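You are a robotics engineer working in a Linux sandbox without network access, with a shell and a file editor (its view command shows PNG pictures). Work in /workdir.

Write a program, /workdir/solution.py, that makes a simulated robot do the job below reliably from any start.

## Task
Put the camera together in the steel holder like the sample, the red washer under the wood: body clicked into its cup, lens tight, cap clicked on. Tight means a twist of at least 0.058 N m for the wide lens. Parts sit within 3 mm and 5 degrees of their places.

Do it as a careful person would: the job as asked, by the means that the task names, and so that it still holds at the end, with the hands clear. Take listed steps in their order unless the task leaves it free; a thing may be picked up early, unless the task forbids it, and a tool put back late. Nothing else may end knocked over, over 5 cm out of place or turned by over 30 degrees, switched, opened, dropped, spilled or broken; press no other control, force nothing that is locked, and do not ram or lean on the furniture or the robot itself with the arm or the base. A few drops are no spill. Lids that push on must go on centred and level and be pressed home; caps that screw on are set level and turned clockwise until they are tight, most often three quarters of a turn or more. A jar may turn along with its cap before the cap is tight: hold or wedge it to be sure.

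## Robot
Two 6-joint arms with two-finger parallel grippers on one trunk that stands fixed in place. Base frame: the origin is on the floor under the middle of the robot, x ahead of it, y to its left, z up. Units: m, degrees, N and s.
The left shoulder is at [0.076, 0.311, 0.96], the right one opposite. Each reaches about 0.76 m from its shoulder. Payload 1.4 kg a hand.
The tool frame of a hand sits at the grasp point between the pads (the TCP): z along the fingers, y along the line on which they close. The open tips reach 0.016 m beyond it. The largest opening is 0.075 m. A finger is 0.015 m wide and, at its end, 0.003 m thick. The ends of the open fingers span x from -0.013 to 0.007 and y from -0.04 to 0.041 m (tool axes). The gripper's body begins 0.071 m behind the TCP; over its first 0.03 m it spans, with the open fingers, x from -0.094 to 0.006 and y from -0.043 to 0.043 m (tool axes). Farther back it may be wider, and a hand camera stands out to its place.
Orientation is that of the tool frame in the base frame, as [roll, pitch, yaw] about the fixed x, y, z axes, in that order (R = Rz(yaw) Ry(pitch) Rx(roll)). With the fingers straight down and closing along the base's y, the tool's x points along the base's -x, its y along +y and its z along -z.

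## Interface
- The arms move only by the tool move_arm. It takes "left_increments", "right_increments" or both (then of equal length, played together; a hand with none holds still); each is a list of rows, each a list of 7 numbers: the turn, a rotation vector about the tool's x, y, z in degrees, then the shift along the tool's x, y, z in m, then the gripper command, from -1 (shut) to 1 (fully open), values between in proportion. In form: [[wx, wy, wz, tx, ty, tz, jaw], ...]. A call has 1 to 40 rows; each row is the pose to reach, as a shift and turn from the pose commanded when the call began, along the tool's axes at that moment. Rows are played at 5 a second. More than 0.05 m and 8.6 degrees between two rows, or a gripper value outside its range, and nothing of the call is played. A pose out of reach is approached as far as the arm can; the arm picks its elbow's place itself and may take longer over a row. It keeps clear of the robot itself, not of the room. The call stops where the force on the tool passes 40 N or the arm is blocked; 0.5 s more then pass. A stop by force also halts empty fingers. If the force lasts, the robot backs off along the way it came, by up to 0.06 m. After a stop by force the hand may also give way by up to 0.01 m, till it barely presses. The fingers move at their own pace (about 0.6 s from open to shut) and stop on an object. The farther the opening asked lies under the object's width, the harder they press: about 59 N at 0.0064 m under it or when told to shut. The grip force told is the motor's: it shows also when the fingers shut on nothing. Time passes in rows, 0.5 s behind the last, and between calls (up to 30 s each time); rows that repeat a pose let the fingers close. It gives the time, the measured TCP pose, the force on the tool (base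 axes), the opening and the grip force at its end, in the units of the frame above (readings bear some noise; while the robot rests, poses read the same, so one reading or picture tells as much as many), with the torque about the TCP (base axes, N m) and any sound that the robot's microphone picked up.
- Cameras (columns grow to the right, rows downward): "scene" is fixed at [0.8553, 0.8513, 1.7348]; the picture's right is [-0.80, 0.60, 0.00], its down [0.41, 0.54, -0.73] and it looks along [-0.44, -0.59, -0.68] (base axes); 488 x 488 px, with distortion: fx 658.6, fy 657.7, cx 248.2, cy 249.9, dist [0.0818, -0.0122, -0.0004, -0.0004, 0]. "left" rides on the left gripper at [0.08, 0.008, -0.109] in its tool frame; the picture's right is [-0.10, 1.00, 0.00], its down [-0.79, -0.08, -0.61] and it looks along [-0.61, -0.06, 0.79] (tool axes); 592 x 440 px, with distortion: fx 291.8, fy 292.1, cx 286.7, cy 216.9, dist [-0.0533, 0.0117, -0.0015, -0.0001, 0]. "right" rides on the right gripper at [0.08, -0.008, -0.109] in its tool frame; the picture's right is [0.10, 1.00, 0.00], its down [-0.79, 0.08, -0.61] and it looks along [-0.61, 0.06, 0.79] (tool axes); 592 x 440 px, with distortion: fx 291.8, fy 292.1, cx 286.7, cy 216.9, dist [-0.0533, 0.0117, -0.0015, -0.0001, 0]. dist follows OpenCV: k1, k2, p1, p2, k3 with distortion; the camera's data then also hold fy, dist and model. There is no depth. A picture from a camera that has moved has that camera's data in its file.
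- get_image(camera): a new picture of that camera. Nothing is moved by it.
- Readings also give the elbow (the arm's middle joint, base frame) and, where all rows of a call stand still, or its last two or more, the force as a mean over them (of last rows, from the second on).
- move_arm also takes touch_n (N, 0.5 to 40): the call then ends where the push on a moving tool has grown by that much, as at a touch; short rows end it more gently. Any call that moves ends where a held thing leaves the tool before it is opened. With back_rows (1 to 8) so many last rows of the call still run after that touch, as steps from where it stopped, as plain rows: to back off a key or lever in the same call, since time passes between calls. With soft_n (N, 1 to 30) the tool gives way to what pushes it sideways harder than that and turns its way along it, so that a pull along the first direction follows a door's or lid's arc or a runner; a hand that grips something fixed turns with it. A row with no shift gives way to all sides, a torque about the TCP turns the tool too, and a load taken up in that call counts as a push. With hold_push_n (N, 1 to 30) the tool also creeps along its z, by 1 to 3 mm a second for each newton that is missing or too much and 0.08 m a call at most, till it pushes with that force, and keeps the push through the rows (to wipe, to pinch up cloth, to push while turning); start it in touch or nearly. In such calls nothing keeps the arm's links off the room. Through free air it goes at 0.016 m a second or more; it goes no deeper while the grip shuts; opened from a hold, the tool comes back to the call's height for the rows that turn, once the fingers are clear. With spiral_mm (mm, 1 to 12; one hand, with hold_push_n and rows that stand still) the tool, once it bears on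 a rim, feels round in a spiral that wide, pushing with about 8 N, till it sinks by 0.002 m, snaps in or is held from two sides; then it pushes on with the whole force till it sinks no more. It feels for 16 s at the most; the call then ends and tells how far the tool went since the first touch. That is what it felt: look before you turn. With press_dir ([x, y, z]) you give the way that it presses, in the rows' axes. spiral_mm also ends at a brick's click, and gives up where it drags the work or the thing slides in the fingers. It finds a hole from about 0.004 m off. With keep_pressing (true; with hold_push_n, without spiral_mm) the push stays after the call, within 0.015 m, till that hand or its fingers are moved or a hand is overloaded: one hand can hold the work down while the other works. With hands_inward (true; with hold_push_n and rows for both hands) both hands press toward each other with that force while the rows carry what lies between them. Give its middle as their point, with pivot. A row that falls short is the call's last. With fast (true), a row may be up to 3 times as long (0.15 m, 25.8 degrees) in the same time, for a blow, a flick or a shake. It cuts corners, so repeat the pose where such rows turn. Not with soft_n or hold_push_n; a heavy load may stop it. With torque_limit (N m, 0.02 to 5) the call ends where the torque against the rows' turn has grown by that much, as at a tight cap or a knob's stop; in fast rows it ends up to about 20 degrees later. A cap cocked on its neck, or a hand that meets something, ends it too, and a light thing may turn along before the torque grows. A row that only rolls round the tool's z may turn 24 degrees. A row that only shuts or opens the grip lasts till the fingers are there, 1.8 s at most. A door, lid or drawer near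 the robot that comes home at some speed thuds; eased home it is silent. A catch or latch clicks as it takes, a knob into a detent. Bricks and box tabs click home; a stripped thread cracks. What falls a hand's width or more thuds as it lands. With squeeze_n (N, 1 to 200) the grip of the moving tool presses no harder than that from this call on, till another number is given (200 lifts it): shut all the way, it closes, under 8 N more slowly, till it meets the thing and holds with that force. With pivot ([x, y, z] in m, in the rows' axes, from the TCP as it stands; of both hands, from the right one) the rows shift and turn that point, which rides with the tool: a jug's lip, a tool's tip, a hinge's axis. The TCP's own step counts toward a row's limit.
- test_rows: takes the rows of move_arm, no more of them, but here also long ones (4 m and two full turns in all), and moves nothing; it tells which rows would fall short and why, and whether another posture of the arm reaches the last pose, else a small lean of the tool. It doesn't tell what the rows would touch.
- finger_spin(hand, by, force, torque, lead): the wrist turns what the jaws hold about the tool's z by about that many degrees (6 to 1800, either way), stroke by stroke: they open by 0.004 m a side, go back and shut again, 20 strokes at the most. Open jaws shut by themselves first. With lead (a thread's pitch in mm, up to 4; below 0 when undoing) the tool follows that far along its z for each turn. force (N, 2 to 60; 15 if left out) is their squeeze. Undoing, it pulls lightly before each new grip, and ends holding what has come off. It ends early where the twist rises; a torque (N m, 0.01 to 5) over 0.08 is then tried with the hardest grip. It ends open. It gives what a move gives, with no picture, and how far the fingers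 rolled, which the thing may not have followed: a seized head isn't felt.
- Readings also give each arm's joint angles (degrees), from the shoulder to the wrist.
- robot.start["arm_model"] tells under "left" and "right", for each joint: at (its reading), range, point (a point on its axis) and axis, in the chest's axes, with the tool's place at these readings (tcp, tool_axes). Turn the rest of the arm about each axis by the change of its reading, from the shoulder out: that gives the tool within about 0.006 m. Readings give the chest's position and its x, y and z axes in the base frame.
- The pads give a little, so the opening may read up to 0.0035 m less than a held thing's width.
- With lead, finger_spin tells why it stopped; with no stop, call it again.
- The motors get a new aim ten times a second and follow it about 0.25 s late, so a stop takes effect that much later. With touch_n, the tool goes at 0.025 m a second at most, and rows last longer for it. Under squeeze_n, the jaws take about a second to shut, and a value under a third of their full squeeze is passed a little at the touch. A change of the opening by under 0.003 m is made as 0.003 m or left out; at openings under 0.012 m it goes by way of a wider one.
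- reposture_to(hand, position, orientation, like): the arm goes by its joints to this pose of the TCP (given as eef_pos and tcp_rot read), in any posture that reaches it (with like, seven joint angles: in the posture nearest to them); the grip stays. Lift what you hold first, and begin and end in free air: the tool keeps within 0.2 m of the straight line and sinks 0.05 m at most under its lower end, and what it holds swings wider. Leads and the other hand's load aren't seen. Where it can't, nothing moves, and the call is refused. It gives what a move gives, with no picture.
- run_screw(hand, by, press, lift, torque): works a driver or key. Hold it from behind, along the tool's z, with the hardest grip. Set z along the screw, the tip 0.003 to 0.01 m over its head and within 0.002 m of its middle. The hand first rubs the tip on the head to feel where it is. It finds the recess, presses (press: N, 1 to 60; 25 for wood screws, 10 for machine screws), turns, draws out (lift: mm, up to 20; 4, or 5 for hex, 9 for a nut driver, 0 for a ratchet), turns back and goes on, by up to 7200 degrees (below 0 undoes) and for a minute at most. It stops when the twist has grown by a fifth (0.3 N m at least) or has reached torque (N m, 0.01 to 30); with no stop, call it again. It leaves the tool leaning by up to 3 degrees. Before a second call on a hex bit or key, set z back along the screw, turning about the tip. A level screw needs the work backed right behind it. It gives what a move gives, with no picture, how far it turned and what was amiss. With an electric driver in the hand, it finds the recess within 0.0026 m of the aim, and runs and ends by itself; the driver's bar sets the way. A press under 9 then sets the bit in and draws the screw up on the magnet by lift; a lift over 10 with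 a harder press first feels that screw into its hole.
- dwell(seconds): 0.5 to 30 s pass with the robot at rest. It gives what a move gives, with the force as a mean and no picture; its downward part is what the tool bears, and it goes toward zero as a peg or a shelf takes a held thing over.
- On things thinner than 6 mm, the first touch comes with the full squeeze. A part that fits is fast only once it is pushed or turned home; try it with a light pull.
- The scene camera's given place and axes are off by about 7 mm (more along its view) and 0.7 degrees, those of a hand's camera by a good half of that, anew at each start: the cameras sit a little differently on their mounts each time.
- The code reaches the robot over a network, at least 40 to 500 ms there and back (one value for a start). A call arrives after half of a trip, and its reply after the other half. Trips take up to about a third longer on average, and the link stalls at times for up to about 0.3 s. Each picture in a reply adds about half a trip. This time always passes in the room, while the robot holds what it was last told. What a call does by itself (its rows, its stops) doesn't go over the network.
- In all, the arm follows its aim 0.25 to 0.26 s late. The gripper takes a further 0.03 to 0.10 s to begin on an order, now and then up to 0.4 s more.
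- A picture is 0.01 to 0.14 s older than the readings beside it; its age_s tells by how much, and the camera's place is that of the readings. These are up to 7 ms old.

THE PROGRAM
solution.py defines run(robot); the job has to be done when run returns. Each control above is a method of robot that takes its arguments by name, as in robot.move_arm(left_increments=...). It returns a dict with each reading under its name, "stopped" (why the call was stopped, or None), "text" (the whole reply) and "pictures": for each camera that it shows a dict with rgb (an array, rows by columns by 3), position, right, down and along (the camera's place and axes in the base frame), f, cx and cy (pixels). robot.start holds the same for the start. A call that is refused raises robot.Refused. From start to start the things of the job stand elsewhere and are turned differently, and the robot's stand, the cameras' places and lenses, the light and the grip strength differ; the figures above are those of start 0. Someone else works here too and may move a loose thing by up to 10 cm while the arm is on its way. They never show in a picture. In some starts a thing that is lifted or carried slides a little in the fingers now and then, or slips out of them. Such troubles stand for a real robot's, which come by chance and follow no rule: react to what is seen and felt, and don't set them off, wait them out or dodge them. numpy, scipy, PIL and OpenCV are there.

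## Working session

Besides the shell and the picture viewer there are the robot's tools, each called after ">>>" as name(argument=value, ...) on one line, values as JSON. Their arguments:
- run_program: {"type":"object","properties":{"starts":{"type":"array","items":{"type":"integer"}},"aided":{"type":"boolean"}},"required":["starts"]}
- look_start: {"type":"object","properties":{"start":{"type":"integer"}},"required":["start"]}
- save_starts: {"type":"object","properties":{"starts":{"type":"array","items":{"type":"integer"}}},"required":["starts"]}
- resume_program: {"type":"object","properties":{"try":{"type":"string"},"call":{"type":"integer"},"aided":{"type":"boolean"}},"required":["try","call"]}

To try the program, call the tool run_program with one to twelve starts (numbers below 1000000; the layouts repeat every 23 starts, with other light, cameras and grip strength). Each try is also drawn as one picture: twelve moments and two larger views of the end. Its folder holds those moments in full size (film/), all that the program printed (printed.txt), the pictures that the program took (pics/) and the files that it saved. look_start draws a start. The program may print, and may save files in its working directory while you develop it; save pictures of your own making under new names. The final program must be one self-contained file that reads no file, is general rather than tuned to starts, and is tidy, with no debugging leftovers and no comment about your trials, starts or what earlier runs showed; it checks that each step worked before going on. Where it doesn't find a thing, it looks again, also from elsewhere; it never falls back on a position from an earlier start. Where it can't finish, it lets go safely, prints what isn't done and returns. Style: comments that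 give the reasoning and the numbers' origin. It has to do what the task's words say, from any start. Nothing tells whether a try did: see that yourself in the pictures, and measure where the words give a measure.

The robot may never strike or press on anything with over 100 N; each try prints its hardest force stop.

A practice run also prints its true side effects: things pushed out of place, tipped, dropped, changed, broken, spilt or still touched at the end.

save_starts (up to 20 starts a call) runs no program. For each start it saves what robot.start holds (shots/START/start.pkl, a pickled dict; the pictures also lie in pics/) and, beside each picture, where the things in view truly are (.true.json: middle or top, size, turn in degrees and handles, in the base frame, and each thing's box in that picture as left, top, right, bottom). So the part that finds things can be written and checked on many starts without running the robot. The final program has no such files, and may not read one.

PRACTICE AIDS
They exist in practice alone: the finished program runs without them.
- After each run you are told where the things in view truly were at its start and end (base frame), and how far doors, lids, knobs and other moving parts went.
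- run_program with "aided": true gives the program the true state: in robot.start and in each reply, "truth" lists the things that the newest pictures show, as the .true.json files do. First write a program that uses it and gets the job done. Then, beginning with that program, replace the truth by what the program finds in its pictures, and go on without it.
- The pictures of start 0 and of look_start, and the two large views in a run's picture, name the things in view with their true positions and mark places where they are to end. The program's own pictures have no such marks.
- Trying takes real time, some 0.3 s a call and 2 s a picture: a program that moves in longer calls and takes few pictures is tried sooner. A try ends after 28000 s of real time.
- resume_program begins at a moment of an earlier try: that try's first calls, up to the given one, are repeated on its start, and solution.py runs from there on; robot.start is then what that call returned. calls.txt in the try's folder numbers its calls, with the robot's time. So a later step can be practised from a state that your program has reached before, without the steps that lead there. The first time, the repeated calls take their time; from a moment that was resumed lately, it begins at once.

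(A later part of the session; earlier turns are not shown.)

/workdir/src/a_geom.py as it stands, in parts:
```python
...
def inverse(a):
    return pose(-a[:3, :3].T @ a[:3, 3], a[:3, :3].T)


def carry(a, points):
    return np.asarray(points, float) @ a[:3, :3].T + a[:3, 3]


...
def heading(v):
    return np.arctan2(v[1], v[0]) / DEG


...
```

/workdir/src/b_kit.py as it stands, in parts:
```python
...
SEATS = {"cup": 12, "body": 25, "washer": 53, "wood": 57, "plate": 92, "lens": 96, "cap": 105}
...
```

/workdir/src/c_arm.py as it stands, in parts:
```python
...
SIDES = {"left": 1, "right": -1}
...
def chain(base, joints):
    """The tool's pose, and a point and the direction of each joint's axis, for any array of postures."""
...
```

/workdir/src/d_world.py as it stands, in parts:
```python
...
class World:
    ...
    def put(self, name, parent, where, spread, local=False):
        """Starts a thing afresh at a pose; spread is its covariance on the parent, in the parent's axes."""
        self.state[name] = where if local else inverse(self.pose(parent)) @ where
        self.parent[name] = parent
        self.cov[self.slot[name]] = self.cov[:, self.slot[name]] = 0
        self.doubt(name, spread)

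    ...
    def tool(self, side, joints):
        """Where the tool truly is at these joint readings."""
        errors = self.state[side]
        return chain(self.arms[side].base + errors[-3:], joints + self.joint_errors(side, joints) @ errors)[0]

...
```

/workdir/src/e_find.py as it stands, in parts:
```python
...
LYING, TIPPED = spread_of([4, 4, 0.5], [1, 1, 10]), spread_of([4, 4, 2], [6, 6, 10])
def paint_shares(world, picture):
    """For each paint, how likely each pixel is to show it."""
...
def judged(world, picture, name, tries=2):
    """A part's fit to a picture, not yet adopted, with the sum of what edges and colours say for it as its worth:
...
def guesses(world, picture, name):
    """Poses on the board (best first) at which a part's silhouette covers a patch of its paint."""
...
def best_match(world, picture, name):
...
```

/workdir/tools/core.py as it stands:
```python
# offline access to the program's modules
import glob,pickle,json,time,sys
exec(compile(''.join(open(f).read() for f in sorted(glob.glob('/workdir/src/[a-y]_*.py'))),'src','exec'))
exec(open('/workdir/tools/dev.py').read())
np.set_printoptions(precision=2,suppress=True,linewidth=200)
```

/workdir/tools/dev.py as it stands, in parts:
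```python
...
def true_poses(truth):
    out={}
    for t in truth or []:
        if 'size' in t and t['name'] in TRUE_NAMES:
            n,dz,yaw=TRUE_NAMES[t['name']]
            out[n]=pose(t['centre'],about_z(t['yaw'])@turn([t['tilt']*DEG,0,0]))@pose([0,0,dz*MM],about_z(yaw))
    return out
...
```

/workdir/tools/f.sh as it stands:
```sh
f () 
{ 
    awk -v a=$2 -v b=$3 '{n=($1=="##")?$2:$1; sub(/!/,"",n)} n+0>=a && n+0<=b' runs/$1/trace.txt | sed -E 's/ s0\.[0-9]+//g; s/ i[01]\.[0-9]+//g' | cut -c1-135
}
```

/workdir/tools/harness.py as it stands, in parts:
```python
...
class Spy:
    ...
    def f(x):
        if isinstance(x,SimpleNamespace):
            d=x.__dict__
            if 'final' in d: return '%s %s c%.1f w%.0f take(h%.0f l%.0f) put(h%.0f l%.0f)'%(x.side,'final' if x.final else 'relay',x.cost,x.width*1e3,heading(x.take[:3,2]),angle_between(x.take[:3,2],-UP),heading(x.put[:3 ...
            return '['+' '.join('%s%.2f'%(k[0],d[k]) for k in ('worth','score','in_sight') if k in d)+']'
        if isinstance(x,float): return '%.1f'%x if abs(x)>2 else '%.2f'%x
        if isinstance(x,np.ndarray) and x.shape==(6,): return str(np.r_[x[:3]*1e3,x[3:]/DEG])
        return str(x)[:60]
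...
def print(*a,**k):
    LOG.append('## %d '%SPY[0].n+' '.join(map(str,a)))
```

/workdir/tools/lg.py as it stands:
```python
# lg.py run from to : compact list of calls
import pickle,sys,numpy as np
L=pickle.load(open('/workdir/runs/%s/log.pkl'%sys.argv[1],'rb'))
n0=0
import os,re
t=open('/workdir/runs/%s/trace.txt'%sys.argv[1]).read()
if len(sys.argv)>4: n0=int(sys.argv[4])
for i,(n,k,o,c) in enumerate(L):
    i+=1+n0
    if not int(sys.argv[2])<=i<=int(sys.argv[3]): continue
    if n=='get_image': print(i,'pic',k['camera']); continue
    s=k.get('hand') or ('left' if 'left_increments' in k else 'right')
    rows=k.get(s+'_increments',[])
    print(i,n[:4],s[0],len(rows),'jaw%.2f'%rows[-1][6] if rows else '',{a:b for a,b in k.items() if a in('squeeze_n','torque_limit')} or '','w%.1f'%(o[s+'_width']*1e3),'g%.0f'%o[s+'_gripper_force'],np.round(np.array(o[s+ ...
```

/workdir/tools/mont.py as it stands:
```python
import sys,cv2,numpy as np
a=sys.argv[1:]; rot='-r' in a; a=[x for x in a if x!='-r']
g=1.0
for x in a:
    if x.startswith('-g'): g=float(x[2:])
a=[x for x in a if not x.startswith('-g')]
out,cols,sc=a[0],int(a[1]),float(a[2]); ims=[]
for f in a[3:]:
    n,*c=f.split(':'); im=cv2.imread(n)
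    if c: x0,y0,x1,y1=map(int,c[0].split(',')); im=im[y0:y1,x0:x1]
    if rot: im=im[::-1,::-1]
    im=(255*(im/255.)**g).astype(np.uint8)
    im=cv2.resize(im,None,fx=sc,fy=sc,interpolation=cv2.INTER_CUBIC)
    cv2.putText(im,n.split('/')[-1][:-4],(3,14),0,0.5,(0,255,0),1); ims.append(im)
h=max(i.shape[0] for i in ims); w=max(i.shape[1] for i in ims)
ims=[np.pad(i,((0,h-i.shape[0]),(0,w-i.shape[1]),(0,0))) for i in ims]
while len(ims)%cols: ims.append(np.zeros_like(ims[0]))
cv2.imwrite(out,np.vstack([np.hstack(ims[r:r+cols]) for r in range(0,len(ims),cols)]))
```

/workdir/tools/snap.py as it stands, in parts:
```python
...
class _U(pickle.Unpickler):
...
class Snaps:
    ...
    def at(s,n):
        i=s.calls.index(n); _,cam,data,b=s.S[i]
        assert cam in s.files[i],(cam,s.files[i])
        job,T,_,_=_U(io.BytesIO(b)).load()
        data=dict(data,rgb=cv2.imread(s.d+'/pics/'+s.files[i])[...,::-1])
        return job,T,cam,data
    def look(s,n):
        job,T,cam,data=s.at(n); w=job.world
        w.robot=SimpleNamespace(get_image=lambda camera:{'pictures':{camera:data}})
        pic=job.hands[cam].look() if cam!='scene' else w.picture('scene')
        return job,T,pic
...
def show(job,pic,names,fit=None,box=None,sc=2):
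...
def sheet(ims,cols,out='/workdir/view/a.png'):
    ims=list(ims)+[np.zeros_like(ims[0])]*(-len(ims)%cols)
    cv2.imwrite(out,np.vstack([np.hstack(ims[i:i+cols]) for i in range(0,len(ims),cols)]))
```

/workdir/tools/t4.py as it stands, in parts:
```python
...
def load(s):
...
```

```bash
cd /workdir; export OMP_NUM_THREADS=1; cat src/d_world.py; cat > /tmp/t.py <<'E'
exec(open('/workdir/tools/snap.py').read())
import glob
for d in sorted(glob.glob('/workdir/runs/038_start*')):
    S=Snaps(os.path.basename(d)); last=None; out=[]
    for n,cam,data,b in S.S:
        job,T,_,_=_U(io.BytesIO(b)).load(); have={k for k in SEATS if k in job.world.state}
        if last is not None and have!=last and n>14: out.append('%d:%s'%(prev,' '.join(['-'+k for k in last-have]+['+'+k for k in have-last])))
        last,prev=have,n
    print(os.path.basename(d),' | '.join(out))
E
python3 /tmp/t.py
```

```text
# ---------------------------------------------------------------- where everything is

def spread_of(shift, turn_degrees):
    """Covariance of a twist from its standard deviations in mm and degrees (one for all axes, or three)."""
    return np.diag(np.r_[np.ones(3) * shift * MM, np.ones(3) * turn_degrees * DEG] ** 2)


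def about_point(rates, offset):
    """The same twists, taken about a point at offset from their origin."""
    return np.vstack([rates[:3] - cross_matrix(offset) @ rates[3:], rates[3:]])


def best_fit(fits):
    return max(fits, key=lambda fit: fit.score, default=SimpleNamespace(score=0))


class World:
    """One Kalman filter over the arms' errors, the cameras' mounts and the poses of all things. Each camera or
    thing hangs on a parent (None for the room), so that a part follows the hand or the holder that bears it."""

    # An arm's errors: six joint offsets and six passing joint errors (degrees), the wrist's droop when the hand
    # is level (degrees), a factor on the base joint's play, and a shift of the whole arm (m).
    ARM_MEAN = np.r_[0, -0.6, 0.3, 1.2, 0, 0, np.zeros(6), 0.8, 1, 0, 0, -2 * MM]
    PASSING = np.array([0.08, 0.1, 0.12, 0.2, 0.2, 0.2])
    ARM_SPREAD = np.r_[0.5, 0.8, 1.0, 2.7, 1.8, 2.0, PASSING, 0.3, 0.4, np.full(3, 4 * MM)]
    # What one picture can't be trusted below, however many edge points agree: the shapes aren't exact.
    FLOOR = spread_of(0.15, 0.15)

    def __init__(self, robot, arms):
        self.robot, self.arms = robot, arms
        self.slot, size = {}, 0
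        for name in [*arms, "scene", *(side + " camera" for side in arms), *SHAPES]:
            length = len(self.ARM_MEAN) if name in arms else 6
            self.slot[name], size = slice(size, size + length), size + length
        self.cov = np.zeros((size, size))
        self.state, self.parent, self.known_joints, self.whites = {}, {}, {}, {}
        # The hand's poses at which a step with the present part has failed.
        self.mishaps = []
        for side, arm in arms.items():
            # The joint offsets leave the TCP about true in the rest posture, which ties the shift to them.
            tie = np.eye(len(self.ARM_MEAN))
            tie[-3:, :6] = -joint_rates(arm.base, [0, 5, 95, 80, 0, 0])[:3]
            self.state[side] = tie @ self.ARM_MEAN
            self.cov[self.slot[side], self.slot[side]] = tie * self.ARM_SPREAD ** 2 @ tie.T
            self.known_joints[side] = arm.joints
            mount = inverse(arm.read) @ Picture(robot.start["pictures"][side]).read
            self.put(side + " camera", side, mount, spread_of(4.5, 0.3), local=True)
        self.put("scene", None, Picture(robot.start["pictures"]["scene"]).read, spread_of(8, 0.7))

    def put(self, name, parent, where, spread, local=False):
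        """Starts a thing afresh at a pose; spread is its covariance on the parent, in the parent's axes."""
        self.state[name] = where if local else inverse(self.pose(parent)) @ where
        self.parent[name] = parent
        self.cov[self.slot[name]] = self.cov[:, self.slot[name]] = 0
        self.doubt(name, spread)

    def doubt(self, name, spread):
        self.cov[self.slot[name], self.slot[name]] += spread

    def forget(self, name):
        self.state.pop(name, None)

    def things(self):
        return [name for name in SHAPES if name in self.state]

    def built(self):
        """The parts that sit in the holder."""
        return [name for name in SEATS if name in self.state and self.parent[name] == BEARERS[name]]

    def scene(self, without=()):
        poses = {name: self.pose(name) for name in self.things() if name not in without}
        return [(name, solid, where @ solid.frame) for name, where in poses.items() for solid in SHAPES[name]]

    def joint_errors(self, side, joints):
        """The matrix that turns an arm's errors into true less read joint angles."""
        mix = np.hstack([np.eye(6), np.eye(6), np.zeros((6, 5))])
        mix[3, 12] = -np.sin((joints[1:4].sum() - 180) * DEG) * np.cos(joints[4] * DEG)
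        mix[0, 13] = -self.arms[side].lag
        return mix

    def tool(self, side, joints):
        """Where the tool truly is at these joint readings."""
        errors = self.state[side]
        return chain(self.arms[side].base + errors[-3:], joints + self.joint_errors(side, joints) @ errors)[0]

    def postures(self, side, tools):
        """The joint readings at which the tool truly has these poses."""
        errors = self.state[side]
        true = solve_joints(self.arms[side].base + errors[-3:], tools)
        joints = true - errors[:6] - errors[6:12]
        joints[..., 3] += errors[12] * np.sin((joints[..., 1:4].sum(-1) - 180) * DEG) * np.cos(joints[..., 4] * DEG)
        joints[..., 0] += errors[13] * self.arms[side].lag
        return joints

    def pose(self, name):
        if name is None:
            return np.eye(4)
        if name in self.arms:
            return self.tool(name, self.arms[name].joints)
        return self.pose(self.parent[name]) @ self.state[name]

    def rates(self, name):
        """The twist of a thing in the room for each of the filter's errors."""
        out = np.zeros((6, len(self.cov)))
        if name in self.arms:
            # Taken at the readings: rates that followed the estimate would feign knowledge of an arm at rest.
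            arm = self.arms[name]
            out[:, self.slot[name]] = joint_rates(arm.base, arm.joints) @ self.joint_errors(name, arm.joints)
            out[:3, self.slot[name]][:, -3:] = np.eye(3)
        elif name is not None:
            axes = self.pose(self.parent[name])[:3, :3]
            out = about_point(self.rates(self.parent[name]), axes @ self.state[name][:3, 3])
            out[:, self.slot[name]] += np.kron(np.eye(2), axes)
        return out

    def relative_rates(self, name, other):
        return self.rates(name) - about_point(self.rates(other), self.pose(name)[:3, 3] - self.pose(other)[:3, 3])

    def corrected(self, state, errors):
        return {name: value + errors[self.slot[name]] if name in self.arms else twisted(value, errors[self.slot[name]])
                for name, value in state.items()}

    def confine(self, name, other, point, axis, play):
        """Takes it as measured that a point of a thing lies within play of the other's middle, along one of its axes."""
        here, frame = self.pose(name), self.pose(other)
        lever = here[:3, :3] @ point
        row = frame[:3, axis] @ about_point(self.relative_rates(name, other), lever)[:3]
        gain = self.cov @ row / (row @ self.cov @ row + play ** 2 / 3)
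        self.state = self.corrected(self.state, -gain * (frame[:3, axis] @ (here[:3, 3] + lever - frame[:3, 3])))
        self.cov = self.cov - np.outer(gain, row @ self.cov)

    def catch_up(self, side):
        """The passing joint errors fade into new ones as the joints move, within some ten degrees."""
        moved = np.abs(self.arms[side].joints - self.known_joints[side])
        self.known_joints[side] = self.arms[side].joints
        kept = np.exp(-(moved + 0.3 * moved.max()) / 10)
        rows = np.arange(len(self.cov))[self.slot[side]][6:12]
        self.state[side] = self.state[side] * np.r_[np.ones(6), kept, np.ones(5)]
        self.cov[rows] *= kept[:, None]
        self.cov[:, rows] *= kept
        self.cov[rows, rows] += (1 - kept ** 2) * self.PASSING ** 2

    def picture(self, camera, data=None):
        """A new picture of "scene", "left" or "right"; it may be fitted as long as that arm hasn't moved."""
        picture = Picture(data or self.robot.get_image(camera=camera)["pictures"][camera])
        picture.camera = camera + " camera" if camera in self.arms else camera
        if camera in self.arms:
            for side in self.arms:
                self.catch_up(side)
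            self.hide_grippers(picture)
        return picture

    def hide_grippers(self, picture):
        back = inverse(self.pose(picture.camera))
        picture.hidden = np.maximum(*(gripper_mask(picture, back @ self.pose(side), arm.width, side == self.parent[picture.camera])
                                      for side, arm in self.arms.items()))

    def outline(self, picture, names):
        camera = self.pose(picture.camera)
        if names[0] in self.arms:
            return FingerOutline(picture, camera, names[0], self.pose(names[0]), self.arms[names[0]].width)
        # Little shows of a part in the other hand, so its edges are sampled more closely.
        across = self.parent[names[0]] in self.arms and self.parent[names[0]] != self.parent[picture.camera]
        return Outline(picture, camera, self.scene(), names, 2.0 if across else 3.5)

    def twist_rates(self, picture, outline, names):
        """Pixel shifts of the outline for the twists of the things against the camera: [point, axis, twist]."""
        rates = pixel_rates(picture, self.pose(picture.camera), outline.points)
        out = np.zeros((len(rates), 2, 6 * len(names)))
        for i, name in enumerate(names):
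            own = outline.owner == name
            lever = outline.points[own] - self.pose(name)[:3, 3]
            out[own, :, 6 * i:6 * i + 6] = np.concatenate([rates[own], np.cross(lever[:, None], rates[own])], 2)
        return out

    def trials(self, picture, names, tries=3):
        """A few fits of some things' outlines to a picture, not yet adopted; none if they are out of sight."""
        outline = self.outline(picture, names)
        if len(outline.points) < 9:
            return []
        link = np.vstack([self.relative_rates(name, picture.camera) for name in names])
        spread = link @ self.cov @ link.T + np.kron(np.eye(len(names)), self.FLOOR)
        starts, stride = likely_twists(picture, outline, self.twist_rates(picture, outline, names), spread, tries)
        if names[0] in SEATS:
            # A part's distance shows only in its apparent size, which errs alike in picture after picture.
            ray = self.pose(names[0])[:3, 3] - self.pose(picture.camera)[:3, 3]
            spread[:3, :3] += np.outer(ray, ray) * (1.5 * MM / np.ptp(HULLS[names[0]], axis=0).max()) ** 2
        prior = np.linalg.inv(spread)
        gain = self.cov @ link.T @ prior
        kept, fits = self.state, []
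        for twist in starts:
            for sigma in [s for s in (6.0, 4.0, 2.5) if s < 1.3 * stride] + [1.5, 0.9, 0.7]:
                drawn = link @ gain @ twist
                self.state = self.corrected(kept, gain @ twist)
                outline = self.outline(picture, names)
                if len(outline.points) < 9:
                    break
                rates = np.einsum("ni,nim->nm", outline.normals, self.twist_rates(picture, outline, names))
                offsets, weights = outline.search(picture, int(2.5 * sigma + 1))
                for _ in range(3):
                    target, trust = matched(offsets, weights, rates @ (twist - drawn), sigma)
                    # Neighbouring points err alike, so each counts with twice its own scatter.
                    weighted = rates.T * trust / (2 * sigma) ** 2
                    twist = np.linalg.solve(prior + weighted @ rates, weighted @ (target + rates @ drawn))
            else:
                learnt = spread - np.linalg.inv(prior + weighted @ rates)
                fits.append(SimpleNamespace(score=trust.sum() / (len(trust) + 10) - 0.002 * twist @ prior @ twist,
                                            state=self.corrected(kept, gain @ twist), cov=self.cov - gain @ learnt @ gain.T,
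                                            owner=outline.owner, trust=trust, outline=outline))
        self.state = kept
        return fits

    def adopt(self, fit):
        self.state, self.cov = fit.state, (fit.cov + fit.cov.T) / 2

    def fit(self, picture, names, least=0.3):
        """Fits things to a picture and adopts the result if enough of their outline lies on edges."""
        fit = best_fit(self.trials(picture, names))
        if fit.score > least:
            self.adopt(fit)
        return fit.score > least
038_start69 12:+wood | 115:-cup | 121:+cup | 162:-body | 169:+body | 202:-washer | 207:+washer | 251:-wood | 257:+wood | 282:-plate | 286:+plate | 307:-lens | 311:+lens | 404:-lens | 413:+lens | 434:-cap | 438:+cap | 443:-cap | 449:+cap
038_start74 57:-cup | 63:+cup | 89:-body | 98:+body | 139:-body | 147:+body | 187:-washer | 193:+washer | 253:-wood | 258:+wood | 300:-plate | 306:+plate | 332:-lens | 338:+lens | 433:-lens | 441:+lens | 470:-cap | 475:+cap | 480:-cap | 486:+cap
038_start75 94:-cup | 100:+cup | 145:-body | 152:+body | 180:-washer | 186:+washer | 248:-wood | 253:+wood | 277:-plate | 283:+plate | 308:-lens | 313:+lens | 402:-lens | 410:+lens | 443:-cap | 448:+cap | 453:-cap | 458:+cap
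038_start76 13:+lens | 90:-cup | 96:+cup | 144:-body | 152:+body | 190:-washer | 196:+washer | 206:-wood | 213:+wood | 249:-wood | 255:+wood | 261:-plate | 271:+plate | 277:-plate | 286:+plate | 309:-plate | 314:+plate | 338:-lens | 344:+lens | 429:-lens | 434:+lens | 457:-cap | 463:+cap | 468:-cap | 472:+cap
038_start78 84:-cup | 90:+cup | 125:-body | 133:+body | 162:-washer | 168:+washer | 172:-plate | 226:-wood | 232:+wood | 239:+plate
038_start83 18:+body | 86:-cup | 92:+cup | 143:-body | 151:+body | 197:-washer | 203:+washer | 207:-plate | 270:-wood | 276:+wood | 283:+plate | 291:-plate | 301:+plate | 311:-plate | 318:+plate | 320:-plate | 325:+plate | 327:-plate | 332:+plate | 334:-plate | 339:+plate | 345:-plate | 350:+plate | 352:-plate | 357:+plate | 359:-plate | 364:+plate | 366:-plate | 371:+plate | 373:-plate | 378:+plate | 380:-plate | 385:+plate | 387:-plate
038_start84 102:-cup | 108:+cup | 151:-body | 159:+body | 200:-washer | 206:+washer | 269:-plate | 274:+plate | 294:+wood | 348:-wood | 354:+wood | 381:-plate | 387:+plate | 408:-lens | 414:+lens | 500:-lens | 509:+lens | 529:-cap | 534:+cap | 540:-cap | 544:+cap
038_start85 13:+wood | 80:-cup | 86:+cup | 144:-body | 152:+body | 185:-washer | 191:+washer | 318:-wood | 324:+wood | 359:-plate | 365:+plate | 398:-lens | 403:+lens | 485:-lens | 492:+lens | 519:-cap | 525:+cap | 530:-cap | 537:+cap
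```

```bash
cd /workdir; export OMP_NUM_THREADS=1; . tools/f.sh; f 038_start84 0 40; f 038_start84 200 300; python3 tools/lg.py 038_start84 1 32 | grep pic;  python3 tools/lg.py 038_start84 205 295 | grep -B1 pic | grep -v '^--' | cut -c1-110; ls runs/038_start84/pics | head -20
```

```text
31 plan cup left final c0.9 w31 take(h14 l25) put(h-0 l25)
34 take cup 1.58 T: 11.0 123.0 0.0 t0 y155 E: 10.7 123.4 0.5 t0 y0
36 take cup 1.58 T: 11.0 123.0 0.0 t0 y155 E: 10.5 123.6 0.6 t0 y0
38 take cup 1.57 T: 11.0 123.0 0.0 t0 y155 E: 10.5 123.3 0.6 t0 y0
END cup 0.0 0.0 12.0 t0 y137
END body 0.0 0.0 25.6 t0 y87
END washer 0.0 0.0 53.0 t0 y-93
END wood 0.0 0.0 57.5 t0 y-2
END plate 1.0 0.0 92.0 t0 y173
END lens 0.0 0.0 95.7 t0 y-122
END cap 0.0 0.0 106.0 t0 y-114
200 held washer [w2.66] [w2.50] [w2.53] T: 1.0 0.0 83.0 t0 y-90 E: 1.2 -0.5 82.9 t1 y-75
200 gate washer 87.5 82.9 T: 1.0 0.0 83.0 t0 y-90 E: 1.2 -0.5 82.9 t1 y-75
206 inspect washer [w1.65] [ 0.  -0.5  0.   0.   0.   0. ] T: 1.0 0.0 53.0 t0 y-90 E: 0.5 0.7 53.7 t0 y1
294 plan wood left final c1.1 w50 take(h-132 l41) put(h-91 l40)
298 take wood 1.48 T: -167.0 -220.0 -0.5 t0 y-43 E: -168.2 -220.3 0.3 t0 y137
300 take wood 1.58 T: -167.0 -220.0 -0.5 t0 y-43 E: -168.3 -220.3 0.3 t0 y137
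3 pic scene
5 pic left
7 pic left
11 pic right
13 pic right
16 pic left
18 pic left
20 pic left
22 pic left
25 pic right
27 pic right
29 pic right
31 pic right
205 move l 16 jaw0.18  w44.2 g0 [503.9  72.8 886.3] [17.2, 32.3, 0.0, 94.1, 20.0, 48.5, -48.5] 
206 pic left
207 move l 24 jaw1.00  w75.0 g0 [410.7  76.4 900.5] [33.6, 31.4, 0.0, 81.7, 54.3, 91.9, -3.0] 
208 pic left
209 move l 11 jaw1.00  w75.0 g0 [341.7  99.7 901.7] [36.5, 16.3, 0.0, 103.0, 48.3, 91.7, -2.3] 
210 pic left
213 move r 20 jaw1.00  w75.0 g0 [358.7   9.5 886.2] [46.0, 41.2, 0.0, 69.0, 62.8, 89.6, -1.1] 
214 pic right
215 move r 14 jaw1.00  w75.0 g0 [475.6 -44.3 878. ] [31.6, 45.4, 0.0, 64.0, 53.4, 90.1, -0.2] 
216 pic right
218 move l 27 jaw1.00  w75.0 g0 [475.2 170.6 898.1] [18.4, 36.6, 0.0, 73.9, 57.6, 91.9, -3.2] 
219 pic left
220 move l 18 jaw1.00  w75.0 g0 [281.7 174.6 903.8] [31.3, 1.3, 0.0, 120.1, 51.0, 91.9, -2.8] 
221 pic left
223 move r 30 jaw1.00  w75.0 g0 [289.  -70.9 884.6] [45.1, 17.8, 0.0, 105.2, 50.1, 89.8, -1.6] 
224 pic right
225 move r 13 jaw1.00  w75.0 g0 [ 343.6 -160.   885.5] [26.6, 15.9, 0.0, 107.5, 49.5, 90.4, -0.7] 
226 pic right
228 move l 19 jaw1.00  w75.0 g0 [323.6 284.1 900. ] [5.3, -0.8, 0.0, 123.1, 45.4, 92.1, -3.1] 
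229 pic left
230 move l 16 jaw1.00  w75.0 g0 [462.2 355.8 896.5] [-6.7, 30.0, 0.0, 84.7, 53.4, 91.8, -3.5] 
231 pic left
233 move r 22 jaw1.00  w75.0 g0 [ 455.8 -271.2  885.9] [4.2, 33.2, 0.0, 82.2, 57.6, 90.2, 0.5] 
234 pic right
235 move r 15 jaw1.00  w75.0 g0 [ 307.  -264.6  889.1] [8.3, 6.6, 0.0, 118.5, 53.0, 90.4, 0.2] 
236 pic right
238 move l 13 jaw1.00  w75.0 g0 [294.8 385.2 900.9] [-18.0, 0.7, 0.0, 121.4, 50.7, 92.1, -3.5] 
239 pic left
240 move l 27 jaw1.00  w75.0 g0 [417.5  56.6 844.7] [36.6, 32.0, 0.0, 94.8, 34.6, 103.2, 28.6] 
241 pic left
242 move l 11 jaw1.00  w75.0 g0 [346.2  77.5 844.9] [40.4, 18.2, 0.0, 115.4, 27.7, 103.0, 29.7] 
243 pic left
246 move r 21 jaw1.00  w75.0 g0 [374.2  17.5 832.4] [44.4, 39.5, 0.0, 84.6, 41.8, 80.0, -30.6] 
247 pic right
248 move r 15 jaw1.00  w75.0 g0 [506.7 -33.4 828.3] [29.1, 53.9, 0.0, 60.5, 47.5, 77.0, -30.1] 
249 pic right
252 move l 30 jaw1.00  w75.0 g0 [480.4 146.2 844.6] [23.4, 31.7, 0.0, 96.4, 28.8, 106.2, 29.3] 
253 pic left
254 move l 17 jaw1.00  w75.0 g0 [291.9 158.3 847.8] [31.5, 6.4, 0.0, 128.4, 34.5, 96.9, 27.1] 
255 pic left
258 move r 21 jaw1.00  w75.0 g0 [303.6 -62.2 828.6] [43.0, 19.6, 0.0, 116.9, 30.1, 79.4, -31.8] 
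259 pic right
260 move r 13 jaw1.00  w75.0 g0 [ 359.4 -154.4  829.3] [24.6, 17.7, 0.0, 119.3, 29.1, 79.6, -31.1] 
261 pic right
263 move l 21 jaw1.00  w75.0 g0 [340.6 266.9 845. ] [10.1, 2.1, 0.0, 134.9, 24.2, 103.3, 30.6] 
264 pic left
265 move l 16 jaw1.00  w75.0 g0 [481.4 341.9 842.4] [-3.5, 30.5, 0.0, 97.8, 33.1, 102.6, 28.2] 
266 pic left
268 move r 26 jaw1.00  w75.0 g0 [ 474.3 -276.5  831.4] [2.2, 33.0, 0.0, 95.7, 37.0, 80.0, -29.4] 
269 pic right
270 move r 16 jaw1.00  w75.0 g0 [ 315.3 -268.3  830.3] [5.3, 2.5, 0.0, 137.7, 25.6, 79.5, -31.1] 
271 pic right
273 move l 16 jaw1.00  w75.0 g0 [307.1 371.7 843.5] [-12.4, -3.2, 0.0, 140.6, 23.9, 103.4, 30.3] 
274 pic left
276 move l 21 jaw1.00  w75.0 g0 [426.2  99.4 939. ] [32.0, 36.0, 0.0, 65.9, 71.9, 89.6, -34.3] 
277 pic left
278 move l 11 jaw1.00  w75.0 g0 [360.7 119.1 939.1] [34.7, 19.6, 0.0, 90.2, 63.8, 89.2, -34.6] 
279 pic left
283 move r 20 jaw1.00  w75.0 g0 [333.5  15.1 920.5] [48.1, 36.8, 0.0, 68.5, 68.9, 95.4, 30.9] 
284 pic right
285 move r 15 jaw1.00  w75.0 g0 [458.4 -32.5 915. ] [34.0, 49.9, 0.0, 47.3, 71.5, 95.8, 21.3] 
286 pic right
288 move l 30 jaw1.00  w75.0 g0 [477.6 203.1 933.1] [15.1, 34.0, 0.0, 70.2, 65.4, 86.3, -36.1] 
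289 pic left
290 move l 17 jaw1.00  w75.0 g0 [295.6 185.4 942.3] [32.3, 4.1, 0.0, 108.9, 64.7, 92.0, -31.7] 
291 pic left
293 move r 30 jaw1.00  w75.0 g0 [292.7 -57.5 928.1] [43.1, 26.4, 0.0, 84.3, 72.4, 90.7, 26.7] 
294 pic right
000_left.json
000_left.png
000_right.json
000_right.png
000_scene.json
000_scene.png
003_scene.json
003_scene.png
006_left.json
006_left.png
009_left.json
009_left.png
015_right.json
015_right.png
018_right.json
018_right.png
022_left.json
022_left.png
025_left.json
025_left.png
```

```bash
cd /workdir; export OMP_NUM_THREADS=1; . tools/f.sh; f 038_start85 186 320 | grep -v held | cut -c1-130
```

```text
191 inspect washer [w1.61] [-0.2 -0.5  0.4  0.   0.  -0. ] T: 1.0 0.0 53.0 t0 y-83 E: -0.2 -0.4 53.6 t0 y0
191 plan wood right final c1.8 w50 take(h-77 l40) put(h89 l40)
194 take wood 1.32 T: -154.0 -194.0 -0.5 t0 y-166 E: -154.3 -195.4 0.4 t1 y14
196 take wood 1.34 T: -154.0 -194.0 -0.5 t0 y-166 E: -154.3 -195.5 0.3 t1 y14
198 take wood 1.17 T: -154.0 -194.0 -0.5 t0 y-166 E: -154.5 -195.6 0.2 t1 y14
204 watch -79.9 1.76
   !206 left hand out of reach, approached as far as the arm can: row 18 (row 18: the arm would meet the other arm; short by 0.01 
215 gate wood 104 100.4 T: 0.3 -1.0 99.5 t1 y-0 E: -0.8 -0.6 100.4 t1 y0
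227 gate wood 87.5 85.9 T: 0.0 0.0 85.5 t0 y0 E: -0.6 0.5 85.9 t0 y-1
   !228 right hand out of reach, approached as far as the arm can: row 9 (row 9: the arm would meet the other arm; short by 0.013 
## 228 wood: out of reach
233 plan wood right final c5.8 w50 take(h89 l40) put(h91 l41)
234 watch -76.7 1.67
   !236 left hand out of reach, approached as far as the arm can: row 17 (row 17: the arm would meet the other arm; short by 0.007
242 gate wood 104 102.5 T: 0.3 0.0 101.5 t1 y-0 E: -0.6 -0.2 102.5 t1 y-0
   !243 right hand out of reach, approached as far as the arm can: row 7 (row 7: the arm would meet the other arm; short by 0.004 
## 243 wood: out of reach
248 plan wood right final c5.9 w50 take(h92 l40) put(h91 l41)
249 watch -71.0 1.63
   !251 left hand out of reach, approached as far as the arm can: row 17 (row 17: the arm would meet the other arm; short by 0.005
260 gate wood 104 100.9 T: 0.3 0.0 100.5 t1 y1 E: -0.3 -0.2 100.9 t1 y0
   !264 right hand out of reach, approached as far as the arm can: row 1 (row 1: the arm would meet the other arm; short by 0.006 
## 264 wood: out of reach
269 plan wood right final c5.8 w50 take(h89 l41) put(h91 l41)
270 watch -78.5 1.62
   !272 left hand out of reach, approached as far as the arm can: row 17 (row 17: the arm would meet the other arm; short by 0.008
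278 gate wood 104 99.8 T: -1.7 -1.0 99.5 t1 y-0 E: -1.4 -0.9 99.8 t1 y0
   !282 right hand out of reach, approached as far as the arm can: row 13 (row 13: the arm would meet the other arm; short by 0.00
## 282 wood: out of reach
287 plan wood right final c5.7 w50 take(h91 l41) put(h90 l41)
288 watch -77.5 1.62
   !290 left hand out of reach, approached as far as the arm can: row 17 (row 17: the arm would meet the other arm; short by 0.008
296 gate wood 104 99.7 T: -1.7 0.0 98.5 t1 y-0 E: -1.2 -0.6 99.7 t1 y-0
308 gate wood 87.5 84.2 T: -0.7 0.0 83.5 t1 y-0 E: -0.3 -0.1 84.2 t1 y-1
318 gate wood 74 69.2 T: -0.7 0.0 67.5 t1 y-0 E: -0.7 0.5 69.2 t1 y0
```

```bash
cd /workdir; export OMP_NUM_THREADS=1; python3 tools/lg.py 038_start85 203 230 | grep -v pic | cut -c1-150; grep -h "meet the other" runs/03[0-8]_*/trace.txt | wc -l;  grep -l "meet the other" runs/03[0-8]_*/trace.txt; python3 - <<'E'
import pickle
L=pickle.load(open('/workdir/runs/038_start85/log.pkl','rb'))
print(L[205][2]['text'][:900])
E
ls runs/038_start85/film; python3 tools/mont.py view/a.png 3 0.75 runs/038_start84/pics/018_right.png $(ls runs/038_start84/pics/*_right.png | sed -n '5,6p') -r
```

```text
203 move r 25 jaw-1.00  w49.8 g51 [ 489.3 -125.2  875.8] [12.9, 43.6, 0.0, 71.1, 54.7, 73.2, 39.2] 
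204 move r 25 jaw-1.00  w49.8 g51 [559.4 -81.5 902.8] [8.4, 59.3, 0.0, 50.4, 62.7, 48.0, 97.8] 
205 move l 24 jaw1.00  w74.5 g0 [479.1 208.3 968.4] [18.4, 26.3, 0.0, 75.8, 59.5, 112.6, 27.9] 
206 move l 24 jaw1.00  w74.5 g0 [431.9 -88.8 960.8] [54.5, 40.4, 0.0, 61.5, 47.3, 128.0, 46.7] 
207 repo l 0   w74.5 g0 [432.2 -88.4 961.3] [54.5, 40.4, 0.0, 61.5, 47.3, 128.0, 46.6] 
210 move r 14 jaw-1.00  w49.8 g51 [556.7 -79.  899.7] [8.3, 60.0, 0.0, 50.7, 62.7, 46.2, 97.2] 
213 move r 11 jaw-1.00  w49.8 g51 [556.1 -78.7 894.3] [8.4, 60.5, 0.0, 50.9, 62.4, 46.2, 97.2] 
216 move r 12 jaw-1.00  w49.8 g51 [556.9 -79.  881.5] [8.3, 60.2, 0.0, 54.7, 57.6, 46.1, 97.3] 
217 move r 10 jaw-1.00  w49.8 g51 [556.3 -78.2 881.8] [8.4, 60.2, 0.0, 54.7, 57.7, 45.9, 97.3] 
218 move r 9 jaw-1.00  w49.8 g51 [556.7 -79.4 883.2] [8.2, 60.0, 0.0, 54.8, 57.7, 45.9, 97.3] 
219 move r 9 jaw-1.00  w49.8 g50 [556.6 -78.1 886.2] [8.3, 60.0, 0.0, 54.3, 58.1, 45.3, 97.4] 
222 move r 9 jaw-1.00  w49.8 g51 [556.7 -77.8 886. ] [8.3, 60.0, 0.0, 54.4, 58.1, 45.5, 97.8] 
225 move r 12 jaw-1.00  w49.8 g51 [556.5 -78.1 880.3] [8.3, 60.5, 0.0, 54.5, 57.8, 45.5, 97.7] 
228 move r 24 jaw-1.00  w49.8 g51 [556.  -75.2 877. ] [8.7, 60.6, 0.0, 55.0, 56.8, 45.8, 98.1] 
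229 move l 23 jaw1.00  w74.5 g0 [474.1 221.5 968. ] [16.6, 25.1, 0.0, 77.4, 59.6, 111.8, 27.1] 
230 move l 23 jaw1.00  w74.5 g0 [266.3 444.9 987. ] [-35.0, 4.7, 0.0, 98.0, 76.8, 90.1, 0.2] 
57
runs/031_start7/trace.txt
runs/032_start1/trace.txt
runs/032_start21/trace.txt
runs/038_start85/trace.txt
time_s: 620.3
left_eef_pos: [0.4319, -0.0888, 0.9608]
left_tcp_rot: [-179.2, 47.4, -176.6]
left_wrist_force: [-1.4, 1.7, 0.5]
left_wrist_torque: [0.03, 0.02, 0.0]
left_width: 0.0745
left_gripper_force: 0.1
left_joint angles: [54.5, 40.4, 0.0, 61.5, 47.3, 128.0, 46.7]
left_elbow: [0.1711, 0.144, 1.161]
left hand out of reach, approached as far as the arm can: row 18 (row 18: the arm would meet the other arm; short by 0.01 m and 1.0 degrees)
right_eef_pos: [0.5593, -0.0814, 0.9028]
right_tcp_rot: [176.9, -42.5, 94.7]
right_wrist_force: [0.5, 0.2, -0.8]
right_wrist_torque: [-0.04, -0.03, -0.01]
right_width: 0.0498
right_gripper_force: 50.5
right_joint angles: [8.4, 59.3, 0.0, 50.4, 62.7, 48.0, 97.9]
right_elbow: [0.304, -0.2639, 1.095]
left joints allow a turn about the tool's z of: [0.0, -70.0]
chest position: [-0.0001, -0.0, 0.9603]
chest axes: [[1.0, 0.0, 0.0], [0.0, 1.0, 0.0], [0.0, 0.0
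00_0s.png
01_57s.png
02_94s.png
03_150s.png
04_249s.png
05_408s.png
06_590s.png
07_816s.png
08_1010s.png
09_1255s.png
10_1470s.png
11_1643s.png
```

```bash
cd /workdir; export OMP_NUM_THREADS=1; cat > /tmp/t.py <<'E'
exec(open('/workdir/tools/snap.py').read())
S=Snaps('038_start84'); ims=[]
for n in (11,13,27,29,226,236,261,294):
    job,T,pic=S.look(n); w=job.world
    T0=Snaps('038_start84').at(300)[1]
    where=inverse(T0['board'])@T0['wood']
    g=guesses(w,pic,'wood'); b=best_match(w,pic,'wood')
    w.put('wood','board',where,LYING,local=True); f=judged(w,pic,'wood')
    print(n,len(g),'best %.2f'%b.worth,'true: w%.2f s%.2f i%.2f f%.2f'%(f.worth,f.score,f.in_sight,f.framed), [ (np.round(x[:2,3]*1e3),round(heading(x[:3,0])),round(x[2,3]*1e3)) for x in g[:3]], np.round(where[:3,3]*1e3))
    if n in (11,13,226,261):
        ims.append(show(job,pic,['wood'],f if f.score else None,box=(0,0,592,440),sc=1))
        sh=paint_shares(w,pic)['wood']; ims.append(np.ascontiguousarray(np.repeat((sh*255).astype(np.uint8)[::-1,::-1,None],3,2)))
sheet([cv2.resize(i,None,fx=.6,fy=.6,interpolation=cv2.INTER_AREA) for i in ims],4)
E
python3 /tmp/t.py
```

```text
11 0 best 0.00 true: w0.00 s0.00 i0.00 f0.00 [] [-107. -220.   -0.]
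13 60 best 1.09 true: w1.25 s0.48 i0.98 f0.79 [(array([-109., -221.]), 135, 0), (array([-109., -221.]), -45, 0), (array([-107., -224.]), 150, 0)] [-107. -220.   -0.]
27 72 best 1.01 true: w1.13 s0.49 i0.92 f0.81 [(array([-117., -228.]), 135, 0), (array([-117., -228.]), -45, 0), (array([-120., -224.]), 150, 0)] [-107. -220.   -0.]
29 0 best 0.00 true: w0.00 s0.00 i0.00 f0.00 [] [-107. -220.   -0.]
226 50 best 1.00 true: w1.28 s0.49 i0.92 f0.74 [(array([-103., -217.]), 135, 0), (array([-103., -217.]), -45, 0), (array([-106., -223.]), 150, 0)] [-107. -220.   -0.]
236 72 best 0.95 true: w1.14 s0.50 i0.90 f0.80 [(array([-118., -230.]), 135, 0), (array([-118., -230.]), -45, 0), (array([-160., -251.]), 45, 55)] [-107. -220.   -0.]
261 58 best 0.86 true: w1.30 s0.50 i0.82 f0.67 [(array([-112., -222.]), 135, 0), (array([-112., -222.]), -45, 0), (array([-112., -218.]), 120, 0)] [-107. -220.   -0.]
294 72 best 1.26 true: w1.19 s0.48 i1.00 f0.97 [(array([-109., -221.]), 135, 0), (array([-109., -221.]), -45, 0), (array([-105., -222.]), 150, 0)] [-107. -220.   -0.]
```

View /workdir/view/a.png

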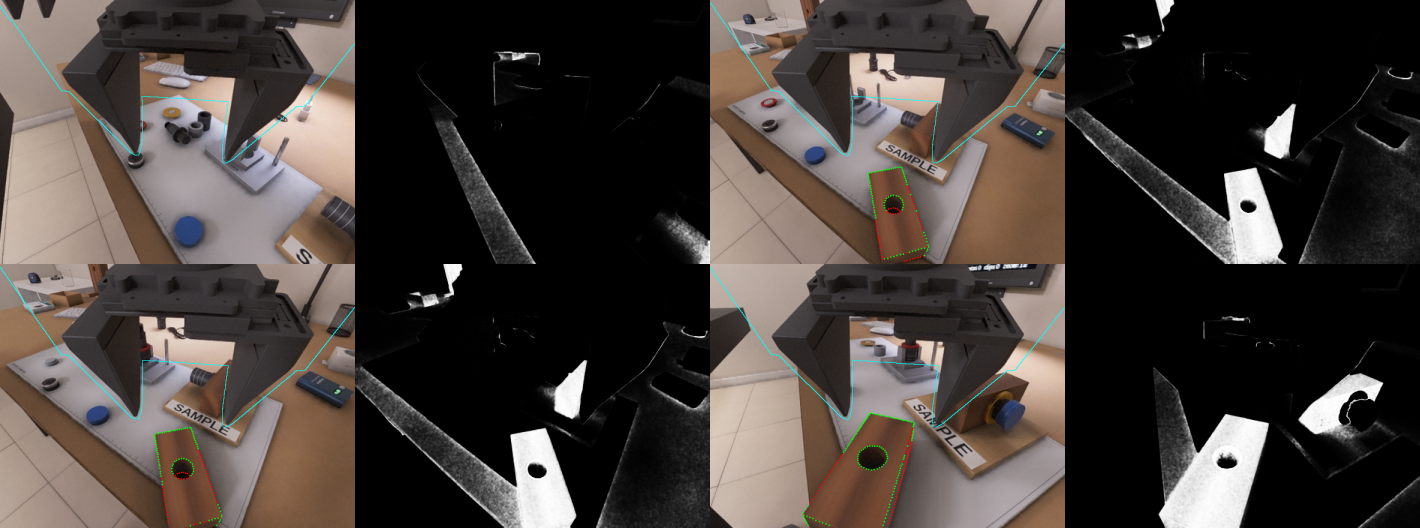

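```bash
cd /workdir; export OMP_NUM_THREADS=1; cat > /tmp/t.py <<'E'
exec(open('/workdir/tools/snap.py').read())
import glob
def joints(o,side):
    t,s,_,e,p,sw,r=o[side+'_joint angles']; k=SIDES[side]
    return np.array([-k*t,s,e,p,k*(sw-90),k*r])
def segs(o,side):
    base=np.array([0.06,0.3*SIDES[side],0.96]); tool,pts,_=chain(base,joints(o,side))
    return {'upper':(pts[1],pts[2]),'fore':(pts[2],pts[3]),'wrist':(pts[3],pts[4]),'hand':(pts[4],tool[:3,3]),'cam':(carry(tool,[0.08,0,-0.109]),)*2}
def d(a,b):
    s=np.linspace(0,1,25)[:,None]; A=a[0]+s*(a[1]-a[0]); B=b[0]+s*(b[1]-b[0]); return np.linalg.norm(A[:,None]-B,axis=2).min()
near=[]
for f in sorted(glob.glob('/workdir/runs/0[23]*/log.pkl')):
    if int(f.split('/')[3][:3])<26: continue
    try: L=pickle.load(open(f,'rb'))
    except Exception: continue
    best=None; k=0
    for i,e in enumerate(L):
        o=e[2]
        if 'left_joint angles' not in o or e[0]=='get_image': continue
        if np.linalg.norm(np.subtract(o['left_eef_pos'],o['right_eef_pos']))>0.3: continue
        l,r=segs(o,'left'),segs(o,'right'); D=sorted((round(d(l[a],r[b])*1e3),a,b) for a in l for b in r)
        if 'meet the other' in o['text']:
            k+=1
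            if k<4: print(f.split('/')[3],i+1,D[:5])
        elif not k and (best is None or D[0]<best[0]): best=D[:3]
    if best: near.append((best,f.split('/')[3]))
for b in sorted(near)[:14]: print(b)
E
python3 /tmp/t.py
```

```text
026_start8 274 [(74, 'hand', 'cam'), (110, 'hand', 'hand'), (115, 'hand', 'fore'), (115, 'wrist', 'fore'), (132, 'fore', 'fore')]
026_start8 275 [(74, 'hand', 'cam'), (109, 'hand', 'hand'), (115, 'hand', 'fore'), (115, 'wrist', 'fore'), (132, 'fore', 'fore')]
026_start8 276 [(74, 'hand', 'cam'), (109, 'hand', 'hand'), (115, 'hand', 'fore'), (115, 'wrist', 'fore'), (132, 'fore', 'fore')]
031_start7 405 [(123, 'hand', 'hand'), (157, 'hand', 'fore'), (160, 'hand', 'wrist'), (162, 'wrist', 'fore'), (171, 'hand', 'upper')]
031_start7 412 [(122, 'hand', 'hand'), (154, 'hand', 'fore'), (155, 'hand', 'wrist'), (161, 'wrist', 'fore'), (170, 'hand', 'upper')]
031_start7 419 [(119, 'hand', 'hand'), (153, 'hand', 'fore'), (153, 'hand', 'wrist'), (160, 'wrist', 'fore'), (171, 'hand', 'upper')]
032_start1 359 [(84, 'hand', 'hand'), (87, 'hand', 'wrist'), (122, 'hand', 'fore'), (141, 'cam', 'fore'), (150, 'cam', 'wrist')]
032_start1 363 [(101, 'hand', 'hand'), (102, 'hand', 'wrist'), (134, 'hand', 'fore'), (157, 'cam', 'fore'), (169, 'hand', 'cam')]
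032_start1 367 [(118, 'hand', 'hand'), (118, 'hand', 'wrist'), (142, 'hand', 'fore'), (179, 'cam', 'fore'), (188, 'hand', 'cam')]
032_start21 246 [(100, 'hand', 'hand'), (104, 'hand', 'wrist'), (126, 'hand', 'fore'), (138, 'cam', 'fore'), (152, 'hand', 'cam')]
032_start21 249 [(100, 'hand', 'hand'), (104, 'hand', 'wrist'), (125, 'hand', 'fore'), (139, 'cam', 'fore'), (153, 'hand', 'cam')]
032_start21 252 [(99, 'hand', 'hand'), (103, 'hand', 'wrist'), (125, 'hand', 'fore'), (139, 'cam', 'fore'), (153, 'hand', 'cam')]
038_start85 206 [(136, 'hand', 'hand'), (145, 'hand', 'cam'), (164, 'hand', 'fore'), (166, 'wrist', 'fore'), (176, 'hand', 'upper')]
038_start85 228 [(131, 'hand', 'cam'), (142, 'hand', 'hand'), (160, 'hand', 'fore'), (166, 'wrist', 'fore'), (174, 'hand', 'upper')]
038_start85 236 [(135, 'hand', 'hand'), (149, 'hand', 'cam'), (166, 'hand', 'fore'), (168, 'wrist', 'fore'), (177, 'hand', 'upper')]
([(100, 'hand', 'hand'), (177, 'hand', 'cam'), (203, 'hand', 'wrist')], '030_start18')
([(103, 'hand', 'cam'), (111, 'hand', 'hand'), (174, 'cam', 'cam')], '032_start9')
([(103, 'hand', 'hand'), (130, 'wrist', 'hand'), (133, 'cam', 'hand')], '034_start19')
([(103, 'hand', 'hand'), (194, 'hand', 'cam'), (210, 'hand', 'wrist')], '030_start2')
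([(103, 'hand', 'hand'), (196, 'hand', 'cam'), (212, 'hand', 'wrist')], '034_start2')
([(106, 'hand', 'hand'), (140, 'wrist', 'hand'), (157, 'cam', 'hand')], '031_start21')
([(106, 'hand', 'hand'), (181, 'cam', 'hand'), (195, 'wrist', 'hand')], '030_start8')
([(108, 'hand', 'hand'), (133, 'hand', 'wrist'), (161, 'hand', 'cam')], '034_start1')
([(108, 'hand', 'hand'), (156, 'hand', 'cam'), (163, 'hand', 'wrist')], '026_start13')
([(108, 'hand', 'hand'), (179, 'cam', 'hand'), (182, 'wrist', 'hand')], '031_start6')
([(110, 'hand', 'cam'), (136, 'hand', 'hand'), (196, 'cam', 'cam')], '038_start78')
([(111, 'hand', 'hand'), (170, 'cam', 'hand'), (173, 'wrist', 'hand')], '032_start5')
([(111, 'hand', 'hand'), (187, 'hand', 'cam'), (195, 'hand', 'wrist')], '031_start7')
([(112, 'hand', 'hand'), (130, 'hand', 'wrist'), (146, 'cam', 'fore')], '032_start1')
```

```bash
cd /workdir; export OMP_NUM_THREADS=1; cat > /tmp/t.py <<'E'
exec(open('/workdir/tools/snap.py').read())
import glob
tot=0
for f in sorted(glob.glob('/workdir/runs/0[23]*/log.pkl')):
    if int(f.split('/')[3][:3])<26: continue
    try: L=pickle.load(open(f,'rb'))
    except Exception: continue
    if len(L)>150: tot+=1
    grip={}; prev={}; T={}
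    for i,e in enumerate(L):
        o=e[2]; T.update(true_poses(o.get('truth')))
        if 'left_width' not in o: continue
        for s in SIDES:
            g=o[s+'_gripper_force']>5 and o[s+'_width']>0.015
            rows=e[1].get(s+'_increments'); jaw=rows[-1][6] if rows else None
            if g and not prev.get(s): grip[s]=(i,np.array(o[s+'_eef_pos']),o['time_s'],o[s+'_width'])
            if prev.get(s) and not g and (jaw is None or jaw<-0.9) and 'torque_limit' not in e[1]:
                p=np.array(o[s+'_eef_pos'])
                print(f.split('/')[3],i+1,'w%.0f'%(grip[s][3]*1e3),'calls',i-grip[s][0],'t %.1f'%(o['time_s']-grip[s][2]),'moved',np.round((p-grip[s][1])*1e3),'to holder',np.round((p-T['holder'][:3,3])*1e3) if 'holder' in T else '')
            prev[s]=g
print(tot)
E
python3 /tmp/t.py
```

```text
030_start8 94 w22 calls 3 t 8.0 moved [ 87. -57.  62.] to holder [-38. 225.  81.]
032_start22 342 w44 calls 1 t 3.8 moved [ 1.  0. 26.] to holder [-21. 213.  43.]
032_start5 98 w22 calls 3 t 6.0 moved [ 6. -1. 35.] to holder [-195.   76.   63.]
034_start12 89 w22 calls 3 t 7.2 moved [ 34. -12.  66.] to holder [-141.  -22.   88.]
034_start6 586 w22 calls 3 t 6.7 moved [17. -4. 71.] to holder [-106.   82.   90.]
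038_start74 91 w22 calls 1 t 2.2 moved [ 2. -1. 28.] to holder [-149.  124.   51.]
038_start76 207 w50 calls 3 t 7.5 moved [ 99. -30.  87.] to holder [-100.  121.  111.]
038_start76 263 w44 calls 1 t 3.5 moved [-2. -2. 17.] to holder [-26. 206.  46.]
038_start76 279 w44 calls 1 t 1.3 moved [3. 1. 5.] to holder [-20. 213.  33.]
038_start83 295 w44 calls 1 t 3.6 moved [ 1.  1. 27.] to holder [-20. 214.  46.]
038_start83 312 w44 calls 3 t 7.8 moved [ 19. -59.  75.] to holder [ -4. 146.  98.]
40
```

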